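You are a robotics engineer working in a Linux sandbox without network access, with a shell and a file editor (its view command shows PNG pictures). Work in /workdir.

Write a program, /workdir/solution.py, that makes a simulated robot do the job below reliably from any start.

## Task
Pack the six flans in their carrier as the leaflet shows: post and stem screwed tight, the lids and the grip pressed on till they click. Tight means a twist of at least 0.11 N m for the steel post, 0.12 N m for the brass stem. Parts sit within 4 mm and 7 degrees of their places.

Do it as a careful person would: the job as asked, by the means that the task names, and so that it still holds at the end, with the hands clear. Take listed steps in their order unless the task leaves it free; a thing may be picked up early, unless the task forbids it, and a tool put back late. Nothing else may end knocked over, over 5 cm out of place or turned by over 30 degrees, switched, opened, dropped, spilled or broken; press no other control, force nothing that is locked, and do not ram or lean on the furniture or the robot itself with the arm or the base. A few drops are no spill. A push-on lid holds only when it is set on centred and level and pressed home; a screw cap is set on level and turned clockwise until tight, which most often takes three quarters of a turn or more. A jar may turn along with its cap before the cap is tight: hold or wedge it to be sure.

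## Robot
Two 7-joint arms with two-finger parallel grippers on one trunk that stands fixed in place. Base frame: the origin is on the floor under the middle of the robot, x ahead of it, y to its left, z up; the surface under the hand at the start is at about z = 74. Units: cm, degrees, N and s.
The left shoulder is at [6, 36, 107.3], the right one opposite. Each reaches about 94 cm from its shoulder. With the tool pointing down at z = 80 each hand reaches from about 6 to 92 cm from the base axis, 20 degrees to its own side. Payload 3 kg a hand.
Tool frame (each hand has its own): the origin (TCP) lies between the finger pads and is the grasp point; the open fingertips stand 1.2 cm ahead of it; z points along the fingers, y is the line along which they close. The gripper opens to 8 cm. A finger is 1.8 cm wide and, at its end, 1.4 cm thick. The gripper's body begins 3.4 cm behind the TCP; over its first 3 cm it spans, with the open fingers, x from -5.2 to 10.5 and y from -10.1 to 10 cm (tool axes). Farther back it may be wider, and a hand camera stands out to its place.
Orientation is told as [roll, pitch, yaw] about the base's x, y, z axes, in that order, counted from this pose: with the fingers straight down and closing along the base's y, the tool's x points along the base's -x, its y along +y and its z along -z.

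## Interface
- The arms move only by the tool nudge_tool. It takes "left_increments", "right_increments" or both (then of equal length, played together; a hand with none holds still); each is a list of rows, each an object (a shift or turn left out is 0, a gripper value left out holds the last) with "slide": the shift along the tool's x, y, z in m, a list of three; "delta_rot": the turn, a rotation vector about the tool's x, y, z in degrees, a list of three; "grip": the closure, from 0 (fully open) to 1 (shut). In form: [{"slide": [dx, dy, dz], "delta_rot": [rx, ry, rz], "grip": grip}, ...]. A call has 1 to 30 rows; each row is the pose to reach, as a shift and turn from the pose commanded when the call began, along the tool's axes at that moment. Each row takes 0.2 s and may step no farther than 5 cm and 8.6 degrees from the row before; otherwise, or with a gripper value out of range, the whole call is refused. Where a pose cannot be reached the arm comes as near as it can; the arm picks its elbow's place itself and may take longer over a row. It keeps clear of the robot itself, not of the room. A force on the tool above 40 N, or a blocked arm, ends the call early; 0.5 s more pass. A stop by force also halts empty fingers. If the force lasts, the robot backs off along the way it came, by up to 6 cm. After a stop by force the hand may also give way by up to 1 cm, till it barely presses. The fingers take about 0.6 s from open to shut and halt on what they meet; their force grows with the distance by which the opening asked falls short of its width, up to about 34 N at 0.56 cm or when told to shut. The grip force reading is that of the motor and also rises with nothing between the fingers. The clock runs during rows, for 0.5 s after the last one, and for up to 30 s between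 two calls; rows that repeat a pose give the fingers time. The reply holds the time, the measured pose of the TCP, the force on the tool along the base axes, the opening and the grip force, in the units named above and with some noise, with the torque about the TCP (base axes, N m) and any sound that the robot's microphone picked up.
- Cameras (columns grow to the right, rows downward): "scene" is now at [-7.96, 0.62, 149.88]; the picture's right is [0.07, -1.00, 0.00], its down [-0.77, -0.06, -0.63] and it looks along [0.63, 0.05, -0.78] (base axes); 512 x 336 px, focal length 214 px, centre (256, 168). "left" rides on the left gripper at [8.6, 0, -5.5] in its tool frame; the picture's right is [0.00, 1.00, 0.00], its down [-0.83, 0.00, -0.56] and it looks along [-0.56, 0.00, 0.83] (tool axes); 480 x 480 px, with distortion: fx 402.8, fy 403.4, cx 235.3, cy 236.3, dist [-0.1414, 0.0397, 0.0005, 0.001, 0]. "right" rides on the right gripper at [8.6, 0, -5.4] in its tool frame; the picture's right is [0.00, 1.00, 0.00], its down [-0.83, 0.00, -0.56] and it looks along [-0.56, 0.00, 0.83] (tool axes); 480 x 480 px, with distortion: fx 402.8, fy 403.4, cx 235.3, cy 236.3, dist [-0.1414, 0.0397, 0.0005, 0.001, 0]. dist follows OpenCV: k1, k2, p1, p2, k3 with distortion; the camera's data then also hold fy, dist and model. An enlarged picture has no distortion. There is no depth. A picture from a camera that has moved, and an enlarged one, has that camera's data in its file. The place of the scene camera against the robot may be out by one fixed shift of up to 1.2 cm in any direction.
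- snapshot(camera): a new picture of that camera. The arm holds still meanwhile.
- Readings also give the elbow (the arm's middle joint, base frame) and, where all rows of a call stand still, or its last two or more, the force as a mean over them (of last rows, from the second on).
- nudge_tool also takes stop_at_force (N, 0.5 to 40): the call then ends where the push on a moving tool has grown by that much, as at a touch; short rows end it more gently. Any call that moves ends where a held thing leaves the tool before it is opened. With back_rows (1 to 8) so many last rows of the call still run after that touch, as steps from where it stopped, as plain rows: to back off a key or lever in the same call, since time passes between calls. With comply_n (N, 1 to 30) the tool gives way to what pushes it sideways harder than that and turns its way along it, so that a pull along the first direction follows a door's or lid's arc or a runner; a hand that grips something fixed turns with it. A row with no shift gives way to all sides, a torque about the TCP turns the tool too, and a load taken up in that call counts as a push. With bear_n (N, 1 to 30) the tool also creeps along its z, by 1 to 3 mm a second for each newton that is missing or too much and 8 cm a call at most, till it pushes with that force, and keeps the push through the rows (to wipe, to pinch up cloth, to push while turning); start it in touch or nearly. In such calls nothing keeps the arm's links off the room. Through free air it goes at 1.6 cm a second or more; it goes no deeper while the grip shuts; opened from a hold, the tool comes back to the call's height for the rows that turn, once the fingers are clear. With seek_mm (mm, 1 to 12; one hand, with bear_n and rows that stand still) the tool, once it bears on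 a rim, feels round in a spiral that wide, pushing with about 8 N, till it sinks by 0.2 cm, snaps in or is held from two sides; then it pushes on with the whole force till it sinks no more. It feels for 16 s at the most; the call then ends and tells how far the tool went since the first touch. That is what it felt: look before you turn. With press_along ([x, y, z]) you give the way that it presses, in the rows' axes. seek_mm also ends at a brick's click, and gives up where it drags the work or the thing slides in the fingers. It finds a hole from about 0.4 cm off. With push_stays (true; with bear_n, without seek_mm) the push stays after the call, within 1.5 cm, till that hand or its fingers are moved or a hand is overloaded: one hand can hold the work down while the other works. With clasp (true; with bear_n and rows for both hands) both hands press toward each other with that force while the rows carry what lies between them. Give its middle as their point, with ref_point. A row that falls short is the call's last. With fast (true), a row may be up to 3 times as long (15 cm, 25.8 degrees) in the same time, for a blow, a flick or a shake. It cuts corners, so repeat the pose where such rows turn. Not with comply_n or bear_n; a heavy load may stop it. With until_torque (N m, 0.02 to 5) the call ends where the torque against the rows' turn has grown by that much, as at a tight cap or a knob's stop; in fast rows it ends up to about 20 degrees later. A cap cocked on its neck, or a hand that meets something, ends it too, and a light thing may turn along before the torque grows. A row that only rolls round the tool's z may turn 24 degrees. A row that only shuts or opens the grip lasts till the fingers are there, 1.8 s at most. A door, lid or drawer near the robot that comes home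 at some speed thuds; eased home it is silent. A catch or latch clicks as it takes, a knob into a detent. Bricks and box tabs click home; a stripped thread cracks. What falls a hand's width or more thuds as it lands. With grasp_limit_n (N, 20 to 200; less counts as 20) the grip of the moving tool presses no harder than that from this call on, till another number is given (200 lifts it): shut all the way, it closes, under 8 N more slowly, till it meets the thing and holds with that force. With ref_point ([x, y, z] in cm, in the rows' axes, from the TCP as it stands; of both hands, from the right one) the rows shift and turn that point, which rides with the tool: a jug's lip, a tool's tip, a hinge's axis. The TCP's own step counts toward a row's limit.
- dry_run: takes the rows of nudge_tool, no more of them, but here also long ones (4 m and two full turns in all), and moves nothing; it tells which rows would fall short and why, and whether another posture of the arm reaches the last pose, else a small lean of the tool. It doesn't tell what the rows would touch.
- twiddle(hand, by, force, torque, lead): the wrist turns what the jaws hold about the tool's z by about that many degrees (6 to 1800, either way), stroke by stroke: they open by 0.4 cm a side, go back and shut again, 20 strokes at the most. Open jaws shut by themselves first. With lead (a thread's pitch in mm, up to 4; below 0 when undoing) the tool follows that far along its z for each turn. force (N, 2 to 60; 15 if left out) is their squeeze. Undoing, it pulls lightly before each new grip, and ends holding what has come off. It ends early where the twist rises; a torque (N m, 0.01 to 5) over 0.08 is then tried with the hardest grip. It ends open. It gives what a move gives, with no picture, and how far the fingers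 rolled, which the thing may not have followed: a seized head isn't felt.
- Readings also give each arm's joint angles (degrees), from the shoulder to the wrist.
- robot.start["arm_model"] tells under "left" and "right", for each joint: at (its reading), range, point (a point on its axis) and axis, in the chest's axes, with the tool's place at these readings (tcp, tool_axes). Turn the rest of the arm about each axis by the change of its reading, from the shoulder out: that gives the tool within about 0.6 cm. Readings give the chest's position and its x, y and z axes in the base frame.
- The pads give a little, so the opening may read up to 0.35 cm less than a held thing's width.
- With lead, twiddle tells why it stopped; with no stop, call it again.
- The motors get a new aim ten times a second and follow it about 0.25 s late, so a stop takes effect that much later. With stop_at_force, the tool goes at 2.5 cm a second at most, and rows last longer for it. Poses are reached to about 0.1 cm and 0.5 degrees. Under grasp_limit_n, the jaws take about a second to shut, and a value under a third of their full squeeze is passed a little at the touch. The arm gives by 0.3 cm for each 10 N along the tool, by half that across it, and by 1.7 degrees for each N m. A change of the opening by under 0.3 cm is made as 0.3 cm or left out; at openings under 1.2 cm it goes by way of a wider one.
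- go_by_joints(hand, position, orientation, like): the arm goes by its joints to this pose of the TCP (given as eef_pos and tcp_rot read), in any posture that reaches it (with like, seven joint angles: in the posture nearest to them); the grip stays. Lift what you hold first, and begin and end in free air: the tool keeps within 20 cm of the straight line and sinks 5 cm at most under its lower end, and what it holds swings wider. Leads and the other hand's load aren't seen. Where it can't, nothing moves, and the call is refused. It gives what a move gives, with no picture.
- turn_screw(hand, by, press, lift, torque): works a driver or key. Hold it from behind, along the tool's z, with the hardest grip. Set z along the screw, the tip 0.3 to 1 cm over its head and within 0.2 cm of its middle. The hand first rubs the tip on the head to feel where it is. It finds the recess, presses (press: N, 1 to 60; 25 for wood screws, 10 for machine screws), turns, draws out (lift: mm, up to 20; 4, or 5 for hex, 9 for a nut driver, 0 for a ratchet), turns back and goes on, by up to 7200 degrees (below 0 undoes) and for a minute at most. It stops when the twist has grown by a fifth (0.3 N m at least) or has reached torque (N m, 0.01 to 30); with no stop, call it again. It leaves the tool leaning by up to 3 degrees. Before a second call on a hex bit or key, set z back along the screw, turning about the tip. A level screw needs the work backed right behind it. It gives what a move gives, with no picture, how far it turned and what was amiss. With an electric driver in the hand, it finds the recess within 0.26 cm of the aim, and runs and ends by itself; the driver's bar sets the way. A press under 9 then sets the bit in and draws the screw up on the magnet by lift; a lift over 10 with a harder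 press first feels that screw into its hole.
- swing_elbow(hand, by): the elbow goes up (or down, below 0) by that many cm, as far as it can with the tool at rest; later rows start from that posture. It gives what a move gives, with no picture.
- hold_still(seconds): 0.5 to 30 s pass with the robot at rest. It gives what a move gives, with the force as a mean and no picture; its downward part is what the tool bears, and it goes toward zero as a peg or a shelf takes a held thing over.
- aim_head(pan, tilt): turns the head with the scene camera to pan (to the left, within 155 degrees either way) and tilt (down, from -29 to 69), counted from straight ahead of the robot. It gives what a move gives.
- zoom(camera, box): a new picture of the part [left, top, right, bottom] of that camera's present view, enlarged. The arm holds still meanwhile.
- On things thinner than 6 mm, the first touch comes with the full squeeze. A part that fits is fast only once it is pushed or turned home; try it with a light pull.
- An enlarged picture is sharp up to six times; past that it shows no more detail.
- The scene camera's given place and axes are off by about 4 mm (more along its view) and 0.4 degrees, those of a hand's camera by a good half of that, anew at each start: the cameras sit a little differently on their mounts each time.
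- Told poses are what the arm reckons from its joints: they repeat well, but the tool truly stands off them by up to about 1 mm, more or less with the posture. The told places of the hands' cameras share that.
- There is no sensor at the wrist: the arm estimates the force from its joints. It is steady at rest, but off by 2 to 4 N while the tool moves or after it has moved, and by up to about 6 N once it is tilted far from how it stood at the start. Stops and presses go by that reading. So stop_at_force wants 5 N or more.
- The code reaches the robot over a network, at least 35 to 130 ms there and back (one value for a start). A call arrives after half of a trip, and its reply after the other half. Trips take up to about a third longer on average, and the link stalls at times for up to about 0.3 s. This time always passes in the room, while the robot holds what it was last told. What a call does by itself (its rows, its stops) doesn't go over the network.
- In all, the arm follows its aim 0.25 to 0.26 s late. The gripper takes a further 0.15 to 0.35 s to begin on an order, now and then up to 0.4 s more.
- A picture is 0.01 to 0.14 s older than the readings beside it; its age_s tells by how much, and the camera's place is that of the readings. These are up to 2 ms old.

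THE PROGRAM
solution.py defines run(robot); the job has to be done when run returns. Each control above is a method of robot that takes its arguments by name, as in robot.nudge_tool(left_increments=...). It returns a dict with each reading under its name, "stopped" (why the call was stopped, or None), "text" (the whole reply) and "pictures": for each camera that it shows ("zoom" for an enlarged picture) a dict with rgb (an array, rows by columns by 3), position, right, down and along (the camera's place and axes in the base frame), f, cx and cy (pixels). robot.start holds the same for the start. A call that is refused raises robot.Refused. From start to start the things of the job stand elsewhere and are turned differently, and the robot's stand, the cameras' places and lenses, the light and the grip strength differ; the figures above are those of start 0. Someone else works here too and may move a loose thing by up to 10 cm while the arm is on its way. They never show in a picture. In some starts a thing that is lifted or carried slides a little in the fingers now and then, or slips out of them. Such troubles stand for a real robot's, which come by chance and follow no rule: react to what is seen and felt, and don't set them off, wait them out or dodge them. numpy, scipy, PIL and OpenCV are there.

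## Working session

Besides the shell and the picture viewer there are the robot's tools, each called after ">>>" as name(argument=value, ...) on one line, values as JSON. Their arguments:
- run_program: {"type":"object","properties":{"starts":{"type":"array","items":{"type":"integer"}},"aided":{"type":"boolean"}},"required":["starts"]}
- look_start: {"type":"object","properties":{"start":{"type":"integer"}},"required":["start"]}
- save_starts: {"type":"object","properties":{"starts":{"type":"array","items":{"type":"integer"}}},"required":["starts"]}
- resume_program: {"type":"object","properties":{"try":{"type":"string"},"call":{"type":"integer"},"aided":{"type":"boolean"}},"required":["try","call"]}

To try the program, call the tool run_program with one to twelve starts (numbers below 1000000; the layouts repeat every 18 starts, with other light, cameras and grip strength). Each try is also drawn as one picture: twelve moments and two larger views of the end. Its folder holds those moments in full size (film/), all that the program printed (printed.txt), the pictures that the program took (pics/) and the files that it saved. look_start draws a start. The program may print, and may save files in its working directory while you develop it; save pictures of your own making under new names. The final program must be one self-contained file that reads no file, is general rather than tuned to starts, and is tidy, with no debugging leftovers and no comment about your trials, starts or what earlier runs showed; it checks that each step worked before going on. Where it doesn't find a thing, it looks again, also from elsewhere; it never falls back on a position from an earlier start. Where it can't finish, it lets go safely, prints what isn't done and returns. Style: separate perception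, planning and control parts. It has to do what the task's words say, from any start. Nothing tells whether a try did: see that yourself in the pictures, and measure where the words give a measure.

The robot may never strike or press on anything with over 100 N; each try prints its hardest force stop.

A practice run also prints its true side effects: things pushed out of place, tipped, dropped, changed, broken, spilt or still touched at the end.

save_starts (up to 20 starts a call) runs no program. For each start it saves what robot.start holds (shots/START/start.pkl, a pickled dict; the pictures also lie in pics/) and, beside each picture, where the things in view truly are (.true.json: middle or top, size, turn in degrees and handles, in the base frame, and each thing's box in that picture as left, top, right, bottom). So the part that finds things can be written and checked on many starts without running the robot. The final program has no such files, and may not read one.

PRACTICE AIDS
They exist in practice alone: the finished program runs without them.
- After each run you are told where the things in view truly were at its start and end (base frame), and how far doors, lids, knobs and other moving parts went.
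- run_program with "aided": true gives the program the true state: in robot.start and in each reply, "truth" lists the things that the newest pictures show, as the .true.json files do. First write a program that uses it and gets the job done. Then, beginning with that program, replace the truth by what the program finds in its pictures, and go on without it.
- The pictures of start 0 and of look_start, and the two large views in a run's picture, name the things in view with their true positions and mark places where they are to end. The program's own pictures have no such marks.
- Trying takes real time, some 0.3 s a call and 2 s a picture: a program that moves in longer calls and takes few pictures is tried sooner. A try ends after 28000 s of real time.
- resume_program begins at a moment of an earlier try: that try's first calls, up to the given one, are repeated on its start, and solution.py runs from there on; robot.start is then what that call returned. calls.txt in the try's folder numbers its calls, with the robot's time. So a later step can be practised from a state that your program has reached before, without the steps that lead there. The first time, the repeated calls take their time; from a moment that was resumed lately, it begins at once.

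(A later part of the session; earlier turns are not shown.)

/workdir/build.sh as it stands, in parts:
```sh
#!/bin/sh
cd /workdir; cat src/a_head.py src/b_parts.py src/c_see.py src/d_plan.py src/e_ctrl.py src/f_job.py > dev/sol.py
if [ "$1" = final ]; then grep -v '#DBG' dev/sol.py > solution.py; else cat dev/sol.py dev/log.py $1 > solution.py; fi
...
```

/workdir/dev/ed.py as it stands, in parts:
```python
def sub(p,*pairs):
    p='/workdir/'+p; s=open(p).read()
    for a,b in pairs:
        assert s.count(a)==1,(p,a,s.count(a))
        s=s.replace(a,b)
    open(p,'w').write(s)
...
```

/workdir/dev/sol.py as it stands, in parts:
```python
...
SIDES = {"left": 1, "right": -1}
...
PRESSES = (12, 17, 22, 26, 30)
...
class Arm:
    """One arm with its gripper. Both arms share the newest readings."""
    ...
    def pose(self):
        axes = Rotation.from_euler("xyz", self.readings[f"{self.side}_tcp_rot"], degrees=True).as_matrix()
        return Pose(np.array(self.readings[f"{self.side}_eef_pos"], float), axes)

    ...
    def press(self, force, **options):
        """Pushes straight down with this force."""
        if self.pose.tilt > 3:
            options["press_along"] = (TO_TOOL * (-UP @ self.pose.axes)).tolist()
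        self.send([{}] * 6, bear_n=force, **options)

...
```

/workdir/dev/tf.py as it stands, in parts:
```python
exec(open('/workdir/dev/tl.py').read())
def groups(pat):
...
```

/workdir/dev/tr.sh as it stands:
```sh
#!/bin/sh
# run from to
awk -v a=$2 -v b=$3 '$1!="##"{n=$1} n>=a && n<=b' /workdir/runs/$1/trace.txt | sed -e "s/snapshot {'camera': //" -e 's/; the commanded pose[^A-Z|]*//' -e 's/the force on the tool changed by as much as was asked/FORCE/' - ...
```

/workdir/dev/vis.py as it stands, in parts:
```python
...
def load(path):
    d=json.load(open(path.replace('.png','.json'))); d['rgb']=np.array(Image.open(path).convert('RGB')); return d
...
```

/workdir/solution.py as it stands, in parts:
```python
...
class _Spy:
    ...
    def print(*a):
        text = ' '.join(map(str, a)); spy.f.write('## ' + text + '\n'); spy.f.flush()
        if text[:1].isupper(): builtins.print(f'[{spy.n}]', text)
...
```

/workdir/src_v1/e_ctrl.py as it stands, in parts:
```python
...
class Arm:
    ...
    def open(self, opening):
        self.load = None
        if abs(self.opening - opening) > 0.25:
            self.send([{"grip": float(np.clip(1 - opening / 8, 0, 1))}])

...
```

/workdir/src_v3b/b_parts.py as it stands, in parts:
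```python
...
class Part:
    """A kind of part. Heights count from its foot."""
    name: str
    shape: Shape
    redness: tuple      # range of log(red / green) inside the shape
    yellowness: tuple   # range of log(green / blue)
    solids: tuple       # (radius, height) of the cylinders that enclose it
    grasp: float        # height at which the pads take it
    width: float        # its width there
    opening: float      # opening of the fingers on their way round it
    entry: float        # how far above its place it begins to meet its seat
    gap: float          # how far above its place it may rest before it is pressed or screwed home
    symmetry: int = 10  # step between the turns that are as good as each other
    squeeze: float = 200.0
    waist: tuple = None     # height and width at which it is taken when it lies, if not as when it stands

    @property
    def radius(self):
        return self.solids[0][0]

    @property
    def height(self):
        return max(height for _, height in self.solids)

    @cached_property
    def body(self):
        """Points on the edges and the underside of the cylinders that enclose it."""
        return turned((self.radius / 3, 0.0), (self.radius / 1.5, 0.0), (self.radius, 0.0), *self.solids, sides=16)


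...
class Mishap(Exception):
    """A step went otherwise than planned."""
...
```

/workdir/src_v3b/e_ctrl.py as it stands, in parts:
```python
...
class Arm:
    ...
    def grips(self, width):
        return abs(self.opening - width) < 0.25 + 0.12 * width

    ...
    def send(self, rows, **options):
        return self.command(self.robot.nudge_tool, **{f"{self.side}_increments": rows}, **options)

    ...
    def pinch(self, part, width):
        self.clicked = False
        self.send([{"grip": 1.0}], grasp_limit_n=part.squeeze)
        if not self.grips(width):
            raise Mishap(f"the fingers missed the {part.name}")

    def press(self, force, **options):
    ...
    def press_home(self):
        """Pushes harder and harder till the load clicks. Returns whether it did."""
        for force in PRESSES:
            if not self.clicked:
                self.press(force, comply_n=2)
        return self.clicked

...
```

```bash
cd /workdir && cat > dev/probe.py <<'EOF'

def run(robot):
    R = dict(robot.start)
    side = max(SIDES, key=lambda s: R[f'{s}_grasp_force'])
    arm = Arm(robot, side, R)
    def show(tag):
        T = sorted(R['truth'], key=lambda t: np.linalg.norm(arm.pose.origin - t['centre']))
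        T = T[:2] + [t for t in T if 'tier' in t['name']]
        print(tag, side, R[f'{side}_eef_pos'], R[f'{side}_tcp_rot'], R[f'{side}_wrist_force'], R[f'{side}_wrist_torque'], R[f'{side}_gripper_width'], R[f'{side}_grasp_force'], arm.clicked, R['stopped'], [(t['name'][-4:], t['centre'], t['tilt']) for t in T])
    show('0'); print(R[f'{side}_joint angles'])
    for f in PRESSES:
        arm.press(f, comply_n=2); show(f)
        if arm.clicked: break
    robot.snapshot(camera=side)
EOF
cat dev/sol.py dev/probe.py > solution.py
```

```text
(no output)
```

>>> resume_program(try="022_start106", call=316, aided=true)

```text
start 106: the program ran to its end; ended at 600 s after 6 calls; force stops 0; side effects: flan lid4 is still touched; picture: runs/024_start106/film.png
truly, at the start (base frame, cm): flan carrier base middle [65.0, -5.0, 75.4], turned -90.0 degrees; upper flan tier middle [73.9, 14.9, 75.2], turned -93.0 degrees; filled flan mould middle [47.9, -7.1, 76.3], turned -81.0 degrees; filled flan mould middle [53.9, -19.7, 76.3], turned 118.0 degrees; filled flan mould middle [89.2, -38.0, 76.3], turned 7.0 degrees; filled flan mould middle [81.4, -37.4, 76.3], turned -4.0 degrees; filled flan mould middle [64.7, -28.0, 76.3], turned 44.0 degrees; filled flan mould middle [77.7, -49.8, 76.3], turned -58.0 degrees; steel post middle [81.8, -17.1, 79.6], turned -89.0 degrees; brass stem middle [81.9, -23.5, 78.1], turned -89.0 degrees; wooden grip middle [78.3, -9.0, 75.6], turned 107.0 degrees; white flan lid middle [49.7, 3.4, 75.1], turned 177.0 degrees; white flan lid middle [50.1, 35.8, 75.1], turned 13.0 degrees; white flan lid middle [52.6, 18.3, 75.1], turned -48.0 degrees; white flan lid middle [67.6, 33.1, 75.1], turned 13.0 degrees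; white flan lid middle [88.9, 29.6, 75.1], turned 72.0 degrees
truly, at the end (base frame, cm): flan carrier base middle [65.0, -5.0, 75.4], turned -90.0 degrees; upper flan tier middle [65.0, -5.0, 83.7], turned -91.0 degrees; filled flan mould middle [62.3, -0.1, 77.5], turned -71.0 degrees; filled flan mould middle [62.2, -9.8, 77.5], turned 117.0 degrees; filled flan mould middle [62.2, -0.1, 85.4], turned 95.0 degrees; filled flan mould middle [62.0, -10.0, 84.7], turned 43.0 degrees; filled flan mould middle [70.5, -5.1, 85.4], turned -59.0 degrees; steel post middle [65.0, -5.0, 80.8], turned -60.0 degrees; brass stem middle [81.9, -23.5, 78.1], turned -89.0 degrees; wooden grip middle [51.1, -23.1, 75.6], turned 107.0 degrees; white flan lid middle [62.3, -0.1, 80.4], turned 177.0 degrees; white flan lid middle [70.4, -5.3, 88.2], turned 13.0 degrees; white flan lid middle [62.1, -0.2, 88.3], turned -50.0 degrees; white flan lid middle [62.1, -9.8, 87.9], turned 50.0 degrees; post holder middle [81.8, -20.3, 75.0], turned -89.0 degrees; leaflet middle [97.0, -1.7, 87.3], turned -91.0 degrees
0 left [62.06, -9.63, 89.42] [-0.1, -13.0, -42.0] [1.6, -0.7, 1.9] [0.04, 0.06, -0.19] 1.47 40.7 False stopped in row 7 (left hand): the force on the tool changed by as much as was asked; the commanded pose now lies on the row's line, as far along as the tool got [(' lid', [62.0, -9.6, 88.1], 0), ('ould', [61.8, -9.9, 84.8], 4), ('tier', [65.0, -5.0, 83.7], 4)]
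[29.9, 36.9, 10.3, 96.5, -8.9, 34.3, 2.2]
12 left [62.1, -9.66, 89.35] [-0.4, -13.3, -42.0] [0.6, -0.4, 10.7] [-0.06, 0.02, -0.17] 1.47 40.8 False None [(' lid', [62.0, -9.6, 88.1], 1), ('ould', [61.9, -9.9, 84.8], 4), ('tier', [65.0, -5.0, 83.7], 4)]
17 left [62.12, -9.69, 89.3] [-0.5, -13.4, -41.9] [0.5, 0.8, 16.5] [-0.12, 0.16, -0.14] 1.48 41.2 False None [(' lid', [62.0, -9.7, 88.0], 2), ('ould', [61.9, -9.9, 84.8], 5), ('tier', [65.0, -5.0, 83.7], 4)]
22 left [62.12, -9.78, 89.19] [-0.5, -13.6, -41.9] [-0.8, 0.8, 22.6] [-0.1, 0.16, -0.08] 1.48 41.2 False None [(' lid', [62.0, -9.8, 87.9], 3), ('ould', [61.9, -10.0, 84.8], 4), ('tier', [65.0, -5.0, 83.7], 4)]
26 left [62.12, -9.79, 89.19] [-0.4, -13.9, -42.0] [0.1, -0.2, 26.3] [-0.14, 0.15, -0.15] 1.48 41.1 False None [(' lid', [62.0, -9.8, 87.9], 3), ('ould', [61.9, -10.0, 84.7], 4), ('tier', [65.0, -5.0, 83.7], 4)]
30 left [62.15, -9.82, 89.18] [-0.4, -14.0, -41.9] [-1.0, 0.4, 31.0] [-0.12, 0.17, -0.1] 1.48 41.3 False None [(' lid', [62.1, -9.8, 87.9], 3), ('ould', [62.0, -10.0, 84.7], 4), ('tier', [65.0, -5.0, 83.7], 4)]
```

>>> resume_program(try="022_start111", call=392, aided=true)

```text
start 111: the program ran to its end; ended at 839 s after 6 calls; force stops 1, the hardest at 40 N; side effects: none; picture: runs/025_start111/film.png
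truly, at the start (base frame, cm): flan carrier base middle [54.6, -5.1, 75.4], turned -94.0 degrees; upper flan tier middle [69.7, 16.5, 75.2], turned -90.0 degrees; filled flan mould middle [69.9, -4.1, 76.3], turned 39.0 degrees; filled flan mould middle [40.5, -25.9, 76.3], turned -144.0 degrees; filled flan mould middle [68.4, -20.7, 76.3], turned -164.0 degrees; filled flan mould middle [78.1, -47.4, 76.3], turned 72.0 degrees; filled flan mould middle [88.9, -33.5, 76.3], turned -25.0 degrees; filled flan mould middle [57.0, -29.7, 76.3], turned -120.0 degrees; steel post middle [77.0, -20.3, 79.6], turned -91.0 degrees; brass stem middle [76.9, -26.7, 78.1], turned -91.0 degrees; wooden grip middle [74.3, -12.0, 75.6], turned 173.0 degrees; white flan lid middle [41.5, 13.2, 75.1], turned -51.0 degrees; white flan lid middle [48.1, 23.3, 75.1], turned -161.0 degrees; white flan lid middle [63.5, 32.7, 75.1], turned -149.0 degrees; white flan lid middle [41.6, 36.9, 75.1], turned -124.0 degrees; white flan lid middle [78.8, 37.4, 75.1], turned -148.0 degrees
truly, at the end (base frame, cm): flan carrier base middle [54.5, -5.2, 75.4], turned -95.0 degrees; upper flan tier middle [54.5, -5.2, 83.6], turned -95.0 degrees; filled flan mould middle [51.4, -9.9, 77.5], turned -149.0 degrees; filled flan mould middle [52.1, -0.1, 77.5], turned 142.0 degrees; filled flan mould middle [52.1, 0.0, 85.1], turned 51.0 degrees; filled flan mould middle [51.4, -9.9, 85.1], turned -124.0 degrees; brass stem middle [54.5, -5.2, 88.5], turned -82.0 degrees; white flan lid middle [52.1, -0.1, 80.4], turned -66.0 degrees; white flan lid middle [51.4, -9.9, 88.0], turned -165.0 degrees; white flan lid middle [60.1, -5.6, 88.0], turned -153.0 degrees; white flan lid middle [52.1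, 0.0, 88.0], turned -124.0 degrees; white flan lid middle [51.4, -9.9, 80.4], turned 99.0 degrees; post holder middle [76.9, -23.6, 75.0], turned -91.0 degrees; leaflet middle [91.5, -2.5, 87.3], turned -88.0 degrees
0 left [45.08, 51.98, 103.15] [0.0, 0.0, 0.0] [0.4, 0.1, 0.0] [0.32, 0.24, -0.14] 2.77 0.1 False None [(' lid', [52.1, 0.0, 88.0], 0), ('ould', [52.1, 0.0, 85.1], 0), ('tier', [54.5, -5.2, 83.6], 0)]
[-12.7, -19.1, -9.3, 145.0, -3.7, 53.9, -19.3]
12 left [45.1, 51.99, 101.25] [0.0, 0.0, 0.0] [0.6, 0.6, 2.6] [0.06, 0.27, -0.01] 2.77 0.1 False None [(' lid', [52.1, 0.0, 88.0], 0), ('ould', [52.1, 0.0, 85.1], 0), ('tier', [54.5, -5.2, 83.6], 0)]
17 left [45.11, 52.02, 99.24] [0.0, 0.0, 0.0] [0.2, 0.9, 2.9] [0.21, 0.28, 0.03] 2.77 0.2 False None [(' lid', [52.1, 0.0, 88.0], 0), ('ould', [52.1, 0.0, 85.1], 0), ('tier', [54.5, -5.2, 83.6], 0)]
22 left [45.11, 52.0, 96.5] [0.0, 0.0, 0.0] [0.6, 0.2, 1.8] [0.19, 0.32, -0.18] 2.77 0.1 False None [(' lid', [52.1, 0.0, 88.0], 0), ('ould', [52.1, 0.0, 85.1], 0), ('tier', [54.5, -5.2, 83.6], 0)]
26 left [45.08, 51.99, 93.38] [-0.6, -0.4, 0.0] [-0.6, 0.0, 0.7] [0.11, 0.14, -0.07] 2.77 0.1 False None [(' lid', [52.1, 0.0, 88.0], 0), ('ould', [52.1, 0.0, 85.1], 0), ('tier', [54.5, -5.2, 83.6], 0)]
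30 left [45.14, 51.96, 89.89] [-0.6, 0.1, 0.5] [0.1, 0.4, 2.1] [0.12, 0.34, 0.03] 2.77 0.1 False None [(' lid', [52.1, 0.0, 88.0], 0), ('ould', [52.1, 0.0, 85.1], 0), ('tier', [54.5, -5.2, 83.6], 0)]
```

```bash
cd /workdir && cat > dev/probe.py <<'EOF'

def run(robot):
    R = dict(robot.start)
    print(R['text'])
    r = robot.snapshot(camera='right')
    print([(t['name'][-4:], t['centre'], t['tilt']) for t in r['truth'] if t['name'][-4:] in ('grip', 'stem')])
EOF
cat dev/sol.py dev/probe.py > solution.py; sed -n 378,393p runs/022_start111/calls.txt | tr '\n' ';'; ls runs/022_start111/pics | grep png | tail -22 | tr '\n' ' '
```

```text
378 811.3 s nudge_tool;379 812.7 s nudge_tool;380 816.0 s nudge_tool;381 816.1 s snapshot;382 817.0 s nudge_tool;383 817.1 s snapshot;384 819.2 s nudge_tool;385 820.5 s nudge_tool;386 822.2 s nudge_tool;387 822.2 s snapshot;388 826.4 s nudge_tool;389 826.4 s snapshot;390 827.2 s nudge_tool;391 828.0 s nudge_tool;392 830.5 s nudge_tool;393 832.2 s nudge_tool;378_left.png 386_left.png 396_left.png 400_right.png 406_right.png 408_right.png 417_right.png 424_right.png 426_right.png 430_right.png 432_right.png 452_scene.png 453_zoom.png 454_zoom.png 455_zoom.png 456_zoom.png 458_right.png 461_right.png 463_right.png 467_right.png 469_right.png 476_right.png 
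```

>>> resume_program(try="022_start111", call=392, aided=true)

```text
start 111: the program ran to its end; ended at 831 s after 1 calls; force stops 0; side effects: none; picture: runs/026_start111/film.png
truly, at the start (base frame, cm): flan carrier base middle [54.6, -5.1, 75.4], turned -94.0 degrees; upper flan tier middle [69.7, 16.5, 75.2], turned -90.0 degrees; filled flan mould middle [69.9, -4.1, 76.3], turned 39.0 degrees; filled flan mould middle [40.5, -25.9, 76.3], turned -144.0 degrees; filled flan mould middle [68.4, -20.7, 76.3], turned -164.0 degrees; filled flan mould middle [78.1, -47.4, 76.3], turned 72.0 degrees; filled flan mould middle [88.9, -33.5, 76.3], turned -25.0 degrees; filled flan mould middle [57.0, -29.7, 76.3], turned -120.0 degrees; steel post middle [77.0, -20.3, 79.6], turned -91.0 degrees; brass stem middle [76.9, -26.7, 78.1], turned -91.0 degrees; wooden grip middle [74.3, -12.0, 75.6], turned 173.0 degrees; white flan lid middle [41.5, 13.2, 75.1], turned -51.0 degrees; white flan lid middle [48.1, 23.3, 75.1], turned -161.0 degrees; white flan lid middle [63.5, 32.7, 75.1], turned -149.0 degrees; white flan lid middle [41.6, 36.9, 75.1], turned -124.0 degrees; white flan lid middle [78.8, 37.4, 75.1], turned -148.0 degrees
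truly, at the end (base frame, cm): flan carrier base middle [54.5, -5.2, 75.4], turned -95.0 degrees; upper flan tier middle [54.5, -5.2, 83.6], turned -95.0 degrees; filled flan mould middle [51.4, -9.9, 77.5], turned -149.0 degrees; filled flan mould middle [52.1, -0.1, 77.5], turned 142.0 degrees; filled flan mould middle [52.1, 0.0, 85.1], turned 51.0 degrees; filled flan mould middle [51.4, -9.9, 85.1], turned -124.0 degrees; brass stem middle [54.5, -5.2, 88.5], turned -82.0 degrees; white flan lid middle [52.1, -0.1, 80.4], turned -66.0 degrees; white flan lid middle [51.4, -9.9, 88.0], turned -165.0 degrees; white flan lid middle [60.1, -5.6, 88.0], turned -153.0 degrees; white flan lid middle [52.1, 0.0, 88.0], turned -124.0 degrees; white flan lid middle [51.4, -9.9, 80.4], turned 99.0 degrees; post holder middle [76.9, -23.6, 75.0], turned -91.0 degrees; leaflet middle [91.5, -2.5, 87.3], turned -88.0 degrees
time: 830.5
left_eef_pos: [45.08, 51.98, 103.15]
left_tcp_rot: [0.0, 0.0, 0.0]
left_wrist_force: [0.4, 0.1, 0.0]
left_wrist_torque: [0.32, 0.24, -0.14]
left_gripper_width: 2.77
left_grasp_force: 0.1
left_joint angles: [-12.7, -19.1, -9.3, 145.0, -3.7, 53.9, -19.3]
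left_elbow: [3.09, 36.71, 139.81]
right_eef_pos: [54.36, -5.18, 92.47]
right_tcp_rot: [0.0, -0.4, 135.9]
right_wrist_force: [-1.1, 0.8, 0.9]
right_wrist_torque: [-0.06, -0.19, 0.09]
right_gripper_width: 3.53
right_grasp_force: 0.1
right_joint angles: [0.4, 18.2, 32.8, 121.3, -13.5, 44.1, -94.3]
right_elbow: [22.41, -31.4, 135.11]
right joints allow a turn about the tool's z of: [220.0, -140.0]
chest position: [-0.01, -0.01, 107.3]
chest axes: [[1.0, 0.0, 0.0], [0.0, 1.0, 0.0], [0.0, 0.0, 1.0]]
head pan, tilt: [-0.1, 48.0]
stops so far: 1, the hardest at 40 N
[('stem', [54.5, -5.2, 88.5], 0)]
```

```bash
cd /workdir && ls runs/026_start111/pics runs/026_start111/film | tail -22 | tr '\n' ' '; python - <<'EOF'
import cv2,numpy as np,glob,json
F=[f'runs/022_start111/pics/{n}_right.png' for n in (424,426,430,432)]+sorted(glob.glob('runs/022_start111/pics/4[3-5]*_right.png'))[2:3]+sorted(glob.glob('runs/026_start111/pics/*_right.png'))[-1:]
for f in F: print(f,json.load(open(f[:-3]+'json'))['position'])
ims=[cv2.resize(cv2.imread(f),(360,360)) for f in F]
cv2.imwrite('/tmp/e.png',np.vstack([np.hstack(ims[:3]),np.hstack(ims[3:])]))
EOF
```

```text
runs/026_start111/film: 00_828s.png 01_828s.png 02_828s.png 03_828s.png 04_828s.png 05_828s.png 06_831s.png 07_831s.png 08_831s.png 09_831s.png 10_831s.png 11_831s.png  runs/026_start111/pics: 440_right.json 440_right.png runs/022_start111/pics/424_right.png [81.07, -17.47, 88.54]
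runs/022_start111/pics/426_right.png [80.73, -17.35, 84.69]
runs/022_start111/pics/430_right.png [80.71, -17.34, 84.04]
runs/022_start111/pics/432_right.png [60.72, -11.25, 100.47]
runs/022_start111/pics/458_right.png [45.96, -5.1, 104.94]
runs/026_start111/pics/440_right.png [60.54, -11.13, 97.77]
```

View /tmp/e.png

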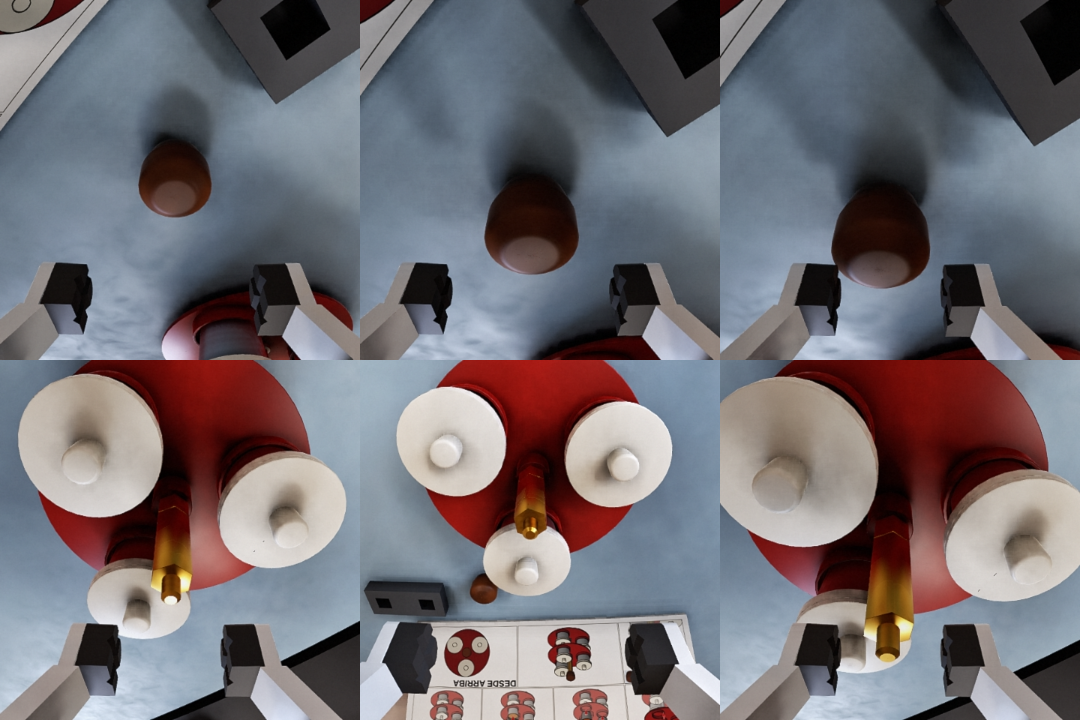

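```bash
cd /workdir && cat > dev/probe.py <<'EOF'

def run(robot):
    def show(R): print([l for l in R['text'].split('\n') if not l.startswith(('left', 'chest', 'head', 'right_elbow', 'right joints', 'right_joint'))], [(t['name'][-4:], t['centre'], t['tilt']) for t in R['truth'] if t['name'][-4:] in ('grip',)])
    show(robot.start)
    show(robot.nudge_tool(right_increments=[{'grip': 1.0}], grasp_limit_n=200))
    show(robot.nudge_tool(right_increments=[{'grip': 1.0}], grasp_limit_n=200))
EOF
cat dev/sol.py dev/probe.py > solution.py
```

```text
(no output)
```

>>> resume_program(try="022_start111", call=384, aided=true)

```text
start 111: the program ran to its end; ended at 821 s after 2 calls; force stops 1, the hardest at 40 N; side effects: flan grip is still touched; picture: runs/027_start111/film.png
truly, at the start (base frame, cm): flan carrier base middle [54.6, -5.1, 75.4], turned -94.0 degrees; upper flan tier middle [69.7, 16.5, 75.2], turned -90.0 degrees; filled flan mould middle [69.9, -4.1, 76.3], turned 39.0 degrees; filled flan mould middle [40.5, -25.9, 76.3], turned -144.0 degrees; filled flan mould middle [68.4, -20.7, 76.3], turned -164.0 degrees; filled flan mould middle [78.1, -47.4, 76.3], turned 72.0 degrees; filled flan mould middle [88.9, -33.5, 76.3], turned -25.0 degrees; filled flan mould middle [57.0, -29.7, 76.3], turned -120.0 degrees; steel post middle [77.0, -20.3, 79.6], turned -91.0 degrees; brass stem middle [76.9, -26.7, 78.1], turned -91.0 degrees; wooden grip middle [74.3, -12.0, 75.6], turned 173.0 degrees; white flan lid middle [41.5, 13.2, 75.1], turned -51.0 degrees; white flan lid middle [48.1, 23.3, 75.1], turned -161.0 degrees; white flan lid middle [63.5, 32.7, 75.1], turned -149.0 degrees; white flan lid middle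 [41.6, 36.9, 75.1], turned -124.0 degrees; white flan lid middle [78.8, 37.4, 75.1], turned -148.0 degrees
truly, at the end (base frame, cm): flan carrier base middle [54.5, -5.2, 75.4], turned -95.0 degrees; upper flan tier middle [54.5, -5.2, 83.6], turned -95.0 degrees; filled flan mould middle [60.1, -5.7, 77.5], turned 4.0 degrees; filled flan mould middle [51.4, -9.9, 77.5], turned -149.0 degrees; filled flan mould middle [52.1, -0.1, 77.5], turned 142.0 degrees; filled flan mould middle [60.1, -5.6, 85.1], turned 123.0 degrees; filled flan mould middle [52.1, 0.0, 85.1], turned 51.0 degrees; filled flan mould middle [51.4, -9.9, 85.1], turned -124.0 degrees; brass stem middle [54.5, -5.2, 88.5], turned -82.0 degrees; wooden grip middle [74.4, -11.9, 75.6], turned 174.0 degrees; white flan lid middle [52.1, -0.1, 80.4], turned -66.0 degrees; white flan lid middle [51.4, -9.9, 88.0], turned -165.0 degrees; white flan lid middle [60.1, -5.6, 88.0], turned -153.0 degrees; white flan lid middle [52.1, 0.0, 88.0], turned -124.0 degrees; white flan lid middle [60.1, -5.7, 80.4], turned -152.0 degrees; white flan lid middle [51.4, -9.9, 80.4], turned 99.0 degrees
['time: 819.2', 'right_eef_pos: [74.23, -11.78, 76.08]', 'right_tcp_rot: [0.2, -0.3, 139.9]', 'right_wrist_force: [-0.6, 2.5, 0.9]', 'right_wrist_torque: [-0.35, -0.11, 0.13]', 'right_gripper_width: 5.61', 'right_grasp_force: 0.1'] [('grip', [74.3, -12.0, 75.6], 0)]
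['time: 820.5', 'right_eef_pos: [74.3, -11.71, 76.09]', 'right_tcp_rot: [0.2, -0.3, 139.9]', 'right_wrist_force: [0.5, 1.3, 0.3]', 'right_mean force: [-0.18, 2.4, 1.21]', 'right_wrist_torque: [-0.13, 0.13, 0.1]', 'right_gripper_width: 3.53', 'right_grasp_force: 43.2', 'stops so far: 1, the hardest at 40 N', 'stopped in row 1 (right hand): the force on the tool passed its limit at 40 N (the readings are from after the stop); the commanded pose is now the measured one'] [('grip', [74.4, -11.9, 75.6], 0)]
['time: 821.3', 'right_eef_pos: [74.3, -11.71, 76.15]', 'right_tcp_rot: [0.2, -0.3, 139.9]', 'right_wrist_force: [-0.1, 3.6, 3.5]', 'right_mean force: [-0.03, 1.89, 1.3]', 'right_wrist_torque: [-0.32, 0.05, 0.04]', 'right_gripper_width: 3.49', 'right_grasp_force: 43.3', 'stops so far: 1, the hardest at 40 N', 'stopped in row 1 (right hand): the held thing left the tool; the commanded pose is now the measured one'] [('grip', [74.4, -11.9, 75.6], 0)]
```

```bash
cd /workdir && cat > dev/probe.py <<'EOF'

def run(robot):
    def show(tag, R): print(tag, R['time'], R['right_gripper_width'], R['right_grasp_force'], R['right_wrist_force'], (R['stopped'] or '')[28:80], [t['centre'] for t in R['truth'] if t['name'][-4:] in ('grip',)])
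    s = 1
    for lim in (60, 60, 60, 35, 35, 200, 200, 200, 200, 60, 60):
        show(lim, robot.nudge_tool(right_increments=[{'grip': 1.0}], grasp_limit_n=lim))
        robot.nudge_tool(right_increments=[{'grip': 0.3}])
        robot.nudge_tool(right_increments=[{'slide': [0, 0.002 * s, 0]}]); s = -s
EOF
cat dev/sol.py dev/probe.py > solution.py
```

```text
(no output)
```

>>> resume_program(try="022_start111", call=384, aided=true)

```text
start 111: the program ran to its end; ended at 858 s after 33 calls; force stops 1, the hardest at 40 N; side effects: none; picture: runs/028_start111/film.png
truly, at the start (base frame, cm): flan carrier base middle [54.6, -5.1, 75.4], turned -94.0 degrees; upper flan tier middle [69.7, 16.5, 75.2], turned -90.0 degrees; filled flan mould middle [69.9, -4.1, 76.3], turned 39.0 degrees; filled flan mould middle [40.5, -25.9, 76.3], turned -144.0 degrees; filled flan mould middle [68.4, -20.7, 76.3], turned -164.0 degrees; filled flan mould middle [78.1, -47.4, 76.3], turned 72.0 degrees; filled flan mould middle [88.9, -33.5, 76.3], turned -25.0 degrees; filled flan mould middle [57.0, -29.7, 76.3], turned -120.0 degrees; steel post middle [77.0, -20.3, 79.6], turned -91.0 degrees; brass stem middle [76.9, -26.7, 78.1], turned -91.0 degrees; wooden grip middle [74.3, -12.0, 75.6], turned 173.0 degrees; white flan lid middle [41.5, 13.2, 75.1], turned -51.0 degrees; white flan lid middle [48.1, 23.3, 75.1], turned -161.0 degrees; white flan lid middle [63.5, 32.7, 75.1], turned -149.0 degrees; white flan lid middle [41.6, 36.9, 75.1], turned -124.0 degrees; white flan lid middle [78.8, 37.4, 75.1], turned -148.0 degrees
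truly, at the end (base frame, cm): flan carrier base middle [54.5, -5.2, 75.4], turned -95.0 degrees; upper flan tier middle [54.5, -5.2, 83.6], turned -95.0 degrees; filled flan mould middle [51.4, -9.9, 77.5], turned -149.0 degrees; filled flan mould middle [52.1, -0.1, 77.5], turned 142.0 degrees; filled flan mould middle [60.1, -5.6, 85.1], turned 123.0 degrees; filled flan mould middle [52.1, 0.0, 85.1], turned 51.0 degrees; filled flan mould middle [51.4, -9.9, 85.1], turned -124.0 degrees; brass stem middle [54.5, -5.2, 88.5], turned -82.0 degrees; wooden grip middle [74.4, -12.0, 75.6], turned 173.0 degrees; white flan lid middle [52.1, -0.1, 80.4], turned -66.0 degrees; white flan lid middle [51.4, -9.9, 88.0], turned -165.0 degrees; white flan lid middle [60.1, -5.6, 88.0], turned -153.0 degrees; white flan lid middle [52.1, 0.0, 88.0], turned -124.0 degrees; white flan lid middle [51.4, -9.9, 80.4], turned 99.0 degrees; post holder middle [76.9, -23.6, 75.0], turned -91.0 degrees; leaflet middle [91.5, -2.5, 87.3], turned -88.0 degrees
60 820.5 3.53 43.2 [0.5, 1.3, 0.3] ): the force on the tool passed its limit at 40 N (t [[74.4, -11.9, 75.6]]
60 824.0 3.53 43.2 [0.2, 1.1, 0.2]  [[74.2, -12.1, 75.6]]
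60 828.3 3.47 42.8 [-1.1, 4.2, 4.0]  [[74.4, -11.9, 75.6]]
35 831.7 3.53 34.2 [1.0, 1.9, 0.4]  [[74.2, -12.1, 75.6]]
35 835.1 3.53 34.5 [-1.3, 1.1, 0.1]  [[74.4, -11.9, 75.6]]
200 838.7 3.53 42.7 [0.4, 2.6, 0.8]  [[74.2, -12.0, 75.6]]
200 841.7 3.53 43.1 [1.2, 1.8, 0.8]  [[74.3, -12.0, 75.6]]
200 845.2 3.53 42.8 [1.1, 2.3, -0.5]  [[74.3, -12.1, 75.6]]
200 848.9 3.53 42.4 [-0.1, 1.9, 0.1]  [[74.4, -12.0, 75.6]]
60 852.4 3.53 43.1 [1.2, 1.9, -0.8]  [[74.3, -12.1, 75.6]]
60 855.9 3.53 43.4 [1.1, 0.4, 0.7]  [[74.4, -12.0, 75.6]]
```

```bash
cd /workdir && grep -h "left the tool" runs/*/trace.txt | sed 's/.*F\[/F[/' | cut -c1-170; python - <<'EOF'
import pickle,glob,collections,numpy as np
D=collections.defaultdict(list)
for f in glob.glob('runs/01[3-9]*/log.pkl')+glob.glob('runs/02*/log.pkl'):
    for e in pickle.load(open(f,'rb')):
        if e.get('load'): D[e['load'][0]].append(e['read'][e['side']+'_grasp_force'])
for k,v in D.items(): print(k,len(v),np.percentile(v,[0,1,10,50,90,100]))
EOF
```

```text
F[-0.2, 0.0, 0.2] w0.0 | stopped in row 3 (right hand): the held thing left the tool; the commanded pose is now the measured one MOVED white flan lid by>=2.5 to [60.6, 10
F[-0.2, -1.4, 1.0] w4.4 | heard: thud | stopped in row 16 (right hand): the held thing left the tool; the commanded pose is now the measured one MOVED filled flan mould b
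F[3.2, -2.4, -1.2] w4.14 | stopped in row 7 (right hand): the held thing left the tool; the commanded pose is now the measured one
F[2.2, -1.9, 2.7] w5.08 | stopped in row 3 (right hand): the held thing left the tool; the commanded pose is now the measured one
## Setback: the right arm was stopped: stopped in row 3 (right hand): the held thing left the tool; the commanded pose is now the measured one.
F[1.9, 2.2, 0.3] w0.0 | stopped in row 10 (left hand): the held thing left the tool; the commanded pose is now the measured one
F[0.9, -1.7, -1.1] w5.04 | stopped in row 2 (right hand): the held thing left the tool; the commanded pose is now the measured one MOVED filled flan mould by>=9.8 to [57.
## Setback: the right arm was stopped: stopped in row 2 (right hand): the held thing left the tool; the commanded pose is now the measured one.
F[2.4, -0.4, 1.3] w3.75 | heard: thud | stopped in row 11 (right hand): the held thing left the tool; the commanded pose is now the measured one MOVED filled flan mould b
F[-0.8, -0.7, -0.7] w3.51 | heard: thud | stopped in row 13 (right hand): the held thing left the tool; the commanded pose is now the measured one MOVED filled flan mould
F[-1.6, -0.5, 0.2] w4.55 | heard: thud | stopped in row 10 (right hand): the held thing left the tool; the commanded pose is now the measured one MOVED filled flan mould 
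F[3.8, -3.4, 1.8] w4.12 | stopped in row 5 (right hand): the held thing left the tool; the commanded pose is now the measured one MOVED filled flan mould by>=2.2 to [69.9
F[2.9, -0.4, 1.6] w3.04 | heard: thud | stopped in row 5 (right hand): the held thing left the tool; the commanded pose is now the measured one MOVED filled flan mould by
F[1.3, 1.4, 0.8] w0.0 | heard: thud | stopped in row 16 (left hand): the held thing left the tool; the commanded pose is now the measured one MOVED white flan lid by>=10.
F[0.7, 0.2, 0.3] w0.0 | stopped in row 3 (left hand): the held thing left the tool; the commanded pose is now the measured one HELD tier [ 0.04  0.02 -4.21] tilt0 SLID up
F[0.9, -1.3, 0.1] w3.83 | stopped in row 4 (left hand): the held thing left the tool; the commanded pose is now the measured one MOVED filled flan mould by>=2.3 to [42.1,
F[0.5, -0.4, -0.4] w0.0 | stopped in row 4 (left hand): the held thing left the tool; the commanded pose is now the measured one MOVED steel post by>=6.1 to [74.9, 9.0, 7
F[0.7, -1.3, -2.3] w5.19 | stopped in row 3 (right hand): the held thing left the tool; the commanded pose is now the measured one
F[1.6, 1.1, -0.2] w0.0 | heard: thud | stopped in row 13 (left hand): the held thing left the tool; the commanded pose is now the measured one
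F[2.1, -0.3, -0.9] w0.0 | stopped in row 8 (left hand): the held thing left the tool; the commanded pose is now the measured one MOVED upper flan tier by>=5.0 to [64.6, 1
F[-1.5, 0.0, -1.4] w0.0 | stopped in row 3 (right hand): the held thing left the tool; the commanded pose is now the measured one
F[0.1, 0.9, -0.4] w3.99 | heard: thud | stopped in row 10 (right hand): the held thing left the tool; the commanded pose is now the measured one
F[-0.9, 1.1, -0.3] w0.0 | stopped in row 4 (right hand): the held thing left the tool; the commanded pose is now the measured one MOVED wooden grip by>=8.4 to [68.6, -5.8
flan mould 677 [16.1 16.3 16.9 18.  19.6 21. ]
lid 644 [ 0.  27.6 28.3 35.1 43.  44.4]
steel post 113 [27.7  27.8  28.32 35.2  43.   44.8 ]
wooden grip 100 [27.3   27.399 28.    34.35  42.91  44.2  ]
upper tier 88 [27.6   27.687 29.39  35.1   42.96  44.1  ]
brass stem 93 [27.9  27.9  28.22 35.   42.98 44.1 ]
```

```bash
cd /workdir && python - <<'EOF'
import pickle,glob,collections,numpy as np
for f in glob.glob('runs/01[3-9]*/log.pkl')+glob.glob('runs/02*/log.pkl'):
    for e in pickle.load(open(f,'rb')):
        if e.get('load') and e['read'][e['side']+'_grasp_force']<15: print(f,e['n'],e['read'][e['side']+'_grasp_force'],e['read'][e['side']+'_gripper_width'])
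EOF
grep -l "passed its limit" runs/*/trace.txt;  grep -h "passed its limit" runs/*/trace.txt | cut -c1-200
```

```text
runs/019_start33/log.pkl 556 0.0 1.52
runs/019_start35/log.pkl 585 0.1 1.53
```

```bash
cd /workdir && dev/tr.sh 019_start33 549 566 260; dev/tr.sh 019_start35 578 590 260
```

```text
549 t1102.0 'left'}
550 t1103.3 n L 3 p[74.99,17.03,78.43] r[0.1,-12.9,-129.9] F[0.0,-0.7,-0.4] w3.99
551 t1104.1 n L 1 p[74.97,16.81,78.32] r[0.1,-12.9,-130.0] F[0.3,-0.6,-0.7] w3.99
552 t1104.1 'left'}
## shows [0.96] 0.03
553 t1105.6 n {saf6.0} L 4 p[74.58,16.51,76.43] r[-0.2,-13.1,-130.2] F[1.9,-0.4,0.2] w3.99
554 t1107.0 n {lim200.0} L 1g p[74.6,16.47,76.46] r[-0.2,-13.1,-130.2] F[1.6,-0.6,0.0] w1.45 HELD lid [-0.45 -0. -1.19] tilt0
555 t1108.2 n L 3 p[74.67,16.63,78.85] r[-0.2,-13.1,-130.2] F[1.3,-0.9,-1.3] w1.52 MOVED white flan lid by>=2.3 to [74.8,16.7,77.5] yaw64.0 tilt0
556 t1108.2 'left'}
557 t1111.7 n L 12 p[58.03,5.85,90.8] r[0.0,-13.2,-112.6] F[1.1,-1.2,-0.2] w1.42 HELD lid [-0.48 0.05 -1.74] tilt1
558 t1111.7 'left'}
## Slide 0.49
## hover 0.98 0.12
559 t1112.7 n L 1 p[58.02,6.04,90.99] r[0.0,-13.2,-112.6] F[0.5,-1.6,-0.5] w1.42 HELD lid [-0.49 0.05 -1.72] tilt1
560 t1114.8 n {saf5.0} L 8 p[58.08,6.02,89.92] r[0.4,-13.0,-113.2] F[0.1,-1.3,-0.6] w1.42 | stopped in row 7: FORCEHELD lid [-0.44 0.11 -1.77] tilt0
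## lid gap 0.13
561 t1116.6 n {'bear_n': 12,'comply_n': 2,'press_along': [0.22,-0.01,0.97]} L 6 p[58.08,5.84,89.59] r[0.3,-12.8,-113.2] F[-1.2,-3.6,11.3] w1.42 HELD lid [-0.5 0.08 -1.72] tilt2
562 t1118.4 n {'bear_n': 17,'comply_n': 2,'press_along': [0.22,-0.01,0.98]} L 6 p[58.0,5.65,89.4] r[0.5,-12.8,-113.3] F[-0.7,-4.3,15.3] w1.42 | heard: snap HELD lid [-0.48 0.06 -1.74] tilt4
563 t1120.0 n L 1g p[58.01,5.67,89.42] r[0.5,-12.8,-113.3] F[0.3,-1.9,-0.5] w2.84
564 t1121.1 n L 2 p[57.84,5.79,90.69] r[-0.7,-12.7,-113.0] F[1.2,-1.2,-0.4] w2.84
565 t1123.3 n L 8 p[61.17,10.84,99.39] r[0.2,-0.1,-113.1] F[0.8,-1.3,-0.9] w2.84
566 t1123.3 'left'}
## shows [1.] 0.06
## skew -0.2
578 t1255.1 n L 22 p[48.13,44.08,83.24] r[0.1,0.2,-30.1] F[0.1,-1.3,-0.6] w3.98
579 t1255.1 'left'}
580 t1256.2 n L 2 p[48.08,44.05,78.23] r[0.0,0.2,-30.1] F[0.2,-0.6,-1.0] w3.98
581 t1256.2 'left'}
## shows [1.] 0.02
582 t1257.8 n {saf6.0} L 5 p[48.07,44.05,76.24] r[-0.4,-0.2,-30.2] F[-0.6,-0.2,-1.3] w3.98
583 t1259.0 n {lim200.0} L 1g p[48.09,44.07,76.25] r[-0.3,-0.5,-29.8] F[0.2,0.4,-1.3] w1.48 HELD lid [-0.02 0.04 -1.05] tilt0
584 t1260.2 n L 3 p[48.06,44.05,78.7] r[0.0,0.2,-30.3] F[0.1,-1.0,-2.4] w1.53 MOVED white flan lid by>=1.4 to [48.0,44.0,77.6] yaw167.0 tilt1
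585 t1260.2 'left'}
586 t1265.5 n L 22 p[48.25,-15.88,90.52] r[0.2,-0.6,-35.4] F[0.5,0.1,-1.1] w1.46 HELD lid [-0.05 -0.05 -1.52] tilt0
587 t1265.5 'left'}
## Slide 0.3
## hover 0.85 0.06
588 t1266.5 n L 1 p[48.18,-15.83,90.61] r[-0.1,-0.3,-34.9] F[0.5,-0.2,-2.0] w1.46 HELD lid [-0.01 0.04 -1.41] tilt0
589 t1268.6 n {saf5.0} L 8 p[48.25,-15.86,89.55] r[0.0,-0.3,-35.0] F[1.8,-1.4,-0.4] w1.46 | stopped in row 8: FORCEHELD lid [-0.08 0.02 -1.45] tilt0
## lid gap 0.13
590 t1270.4 n {'bear_n': 12,'comply_n': 2} L 6 p[48.21,-16.02,89.22] r[0.5,-0.6,-35.1] F[0.9,-3.3,10.9] w1.46 HELD lid [-0.03 -0. -1.42] tilt1
```

```bash
cd /workdir && cat > /tmp/e1.py <<'EOF'
import sys; sys.path.insert(0,'/workdir/dev')
from ed import *
sub('src/b_parts.py',("squeeze: float = 200.0","squeeze: float = 34.0"))
sub('src/e_ctrl.py',
('''        self.send([{"grip": 1.0}], grasp_limit_n=part.squeeze)
        if not self.grips(width):
            raise Mishap(f"the fingers missed the {part.name}")
''','''        if self.send([{"grip": 1.0}], grasp_limit_n=part.squeeze)["stopped"] or not self.grips(width):
            raise Mishap(f"the fingers got no hold of the {part.name}")
'''),
('''        for force in PRESSES:
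            if not self.clicked:
''','''        lowest = self.pose.z - 1.2
        for force in PRESSES:
            if not self.clicked and self.pose.z > lowest:
'''))
EOF
python /tmp/e1.py && ./build.sh
```

```text
(no output)
```

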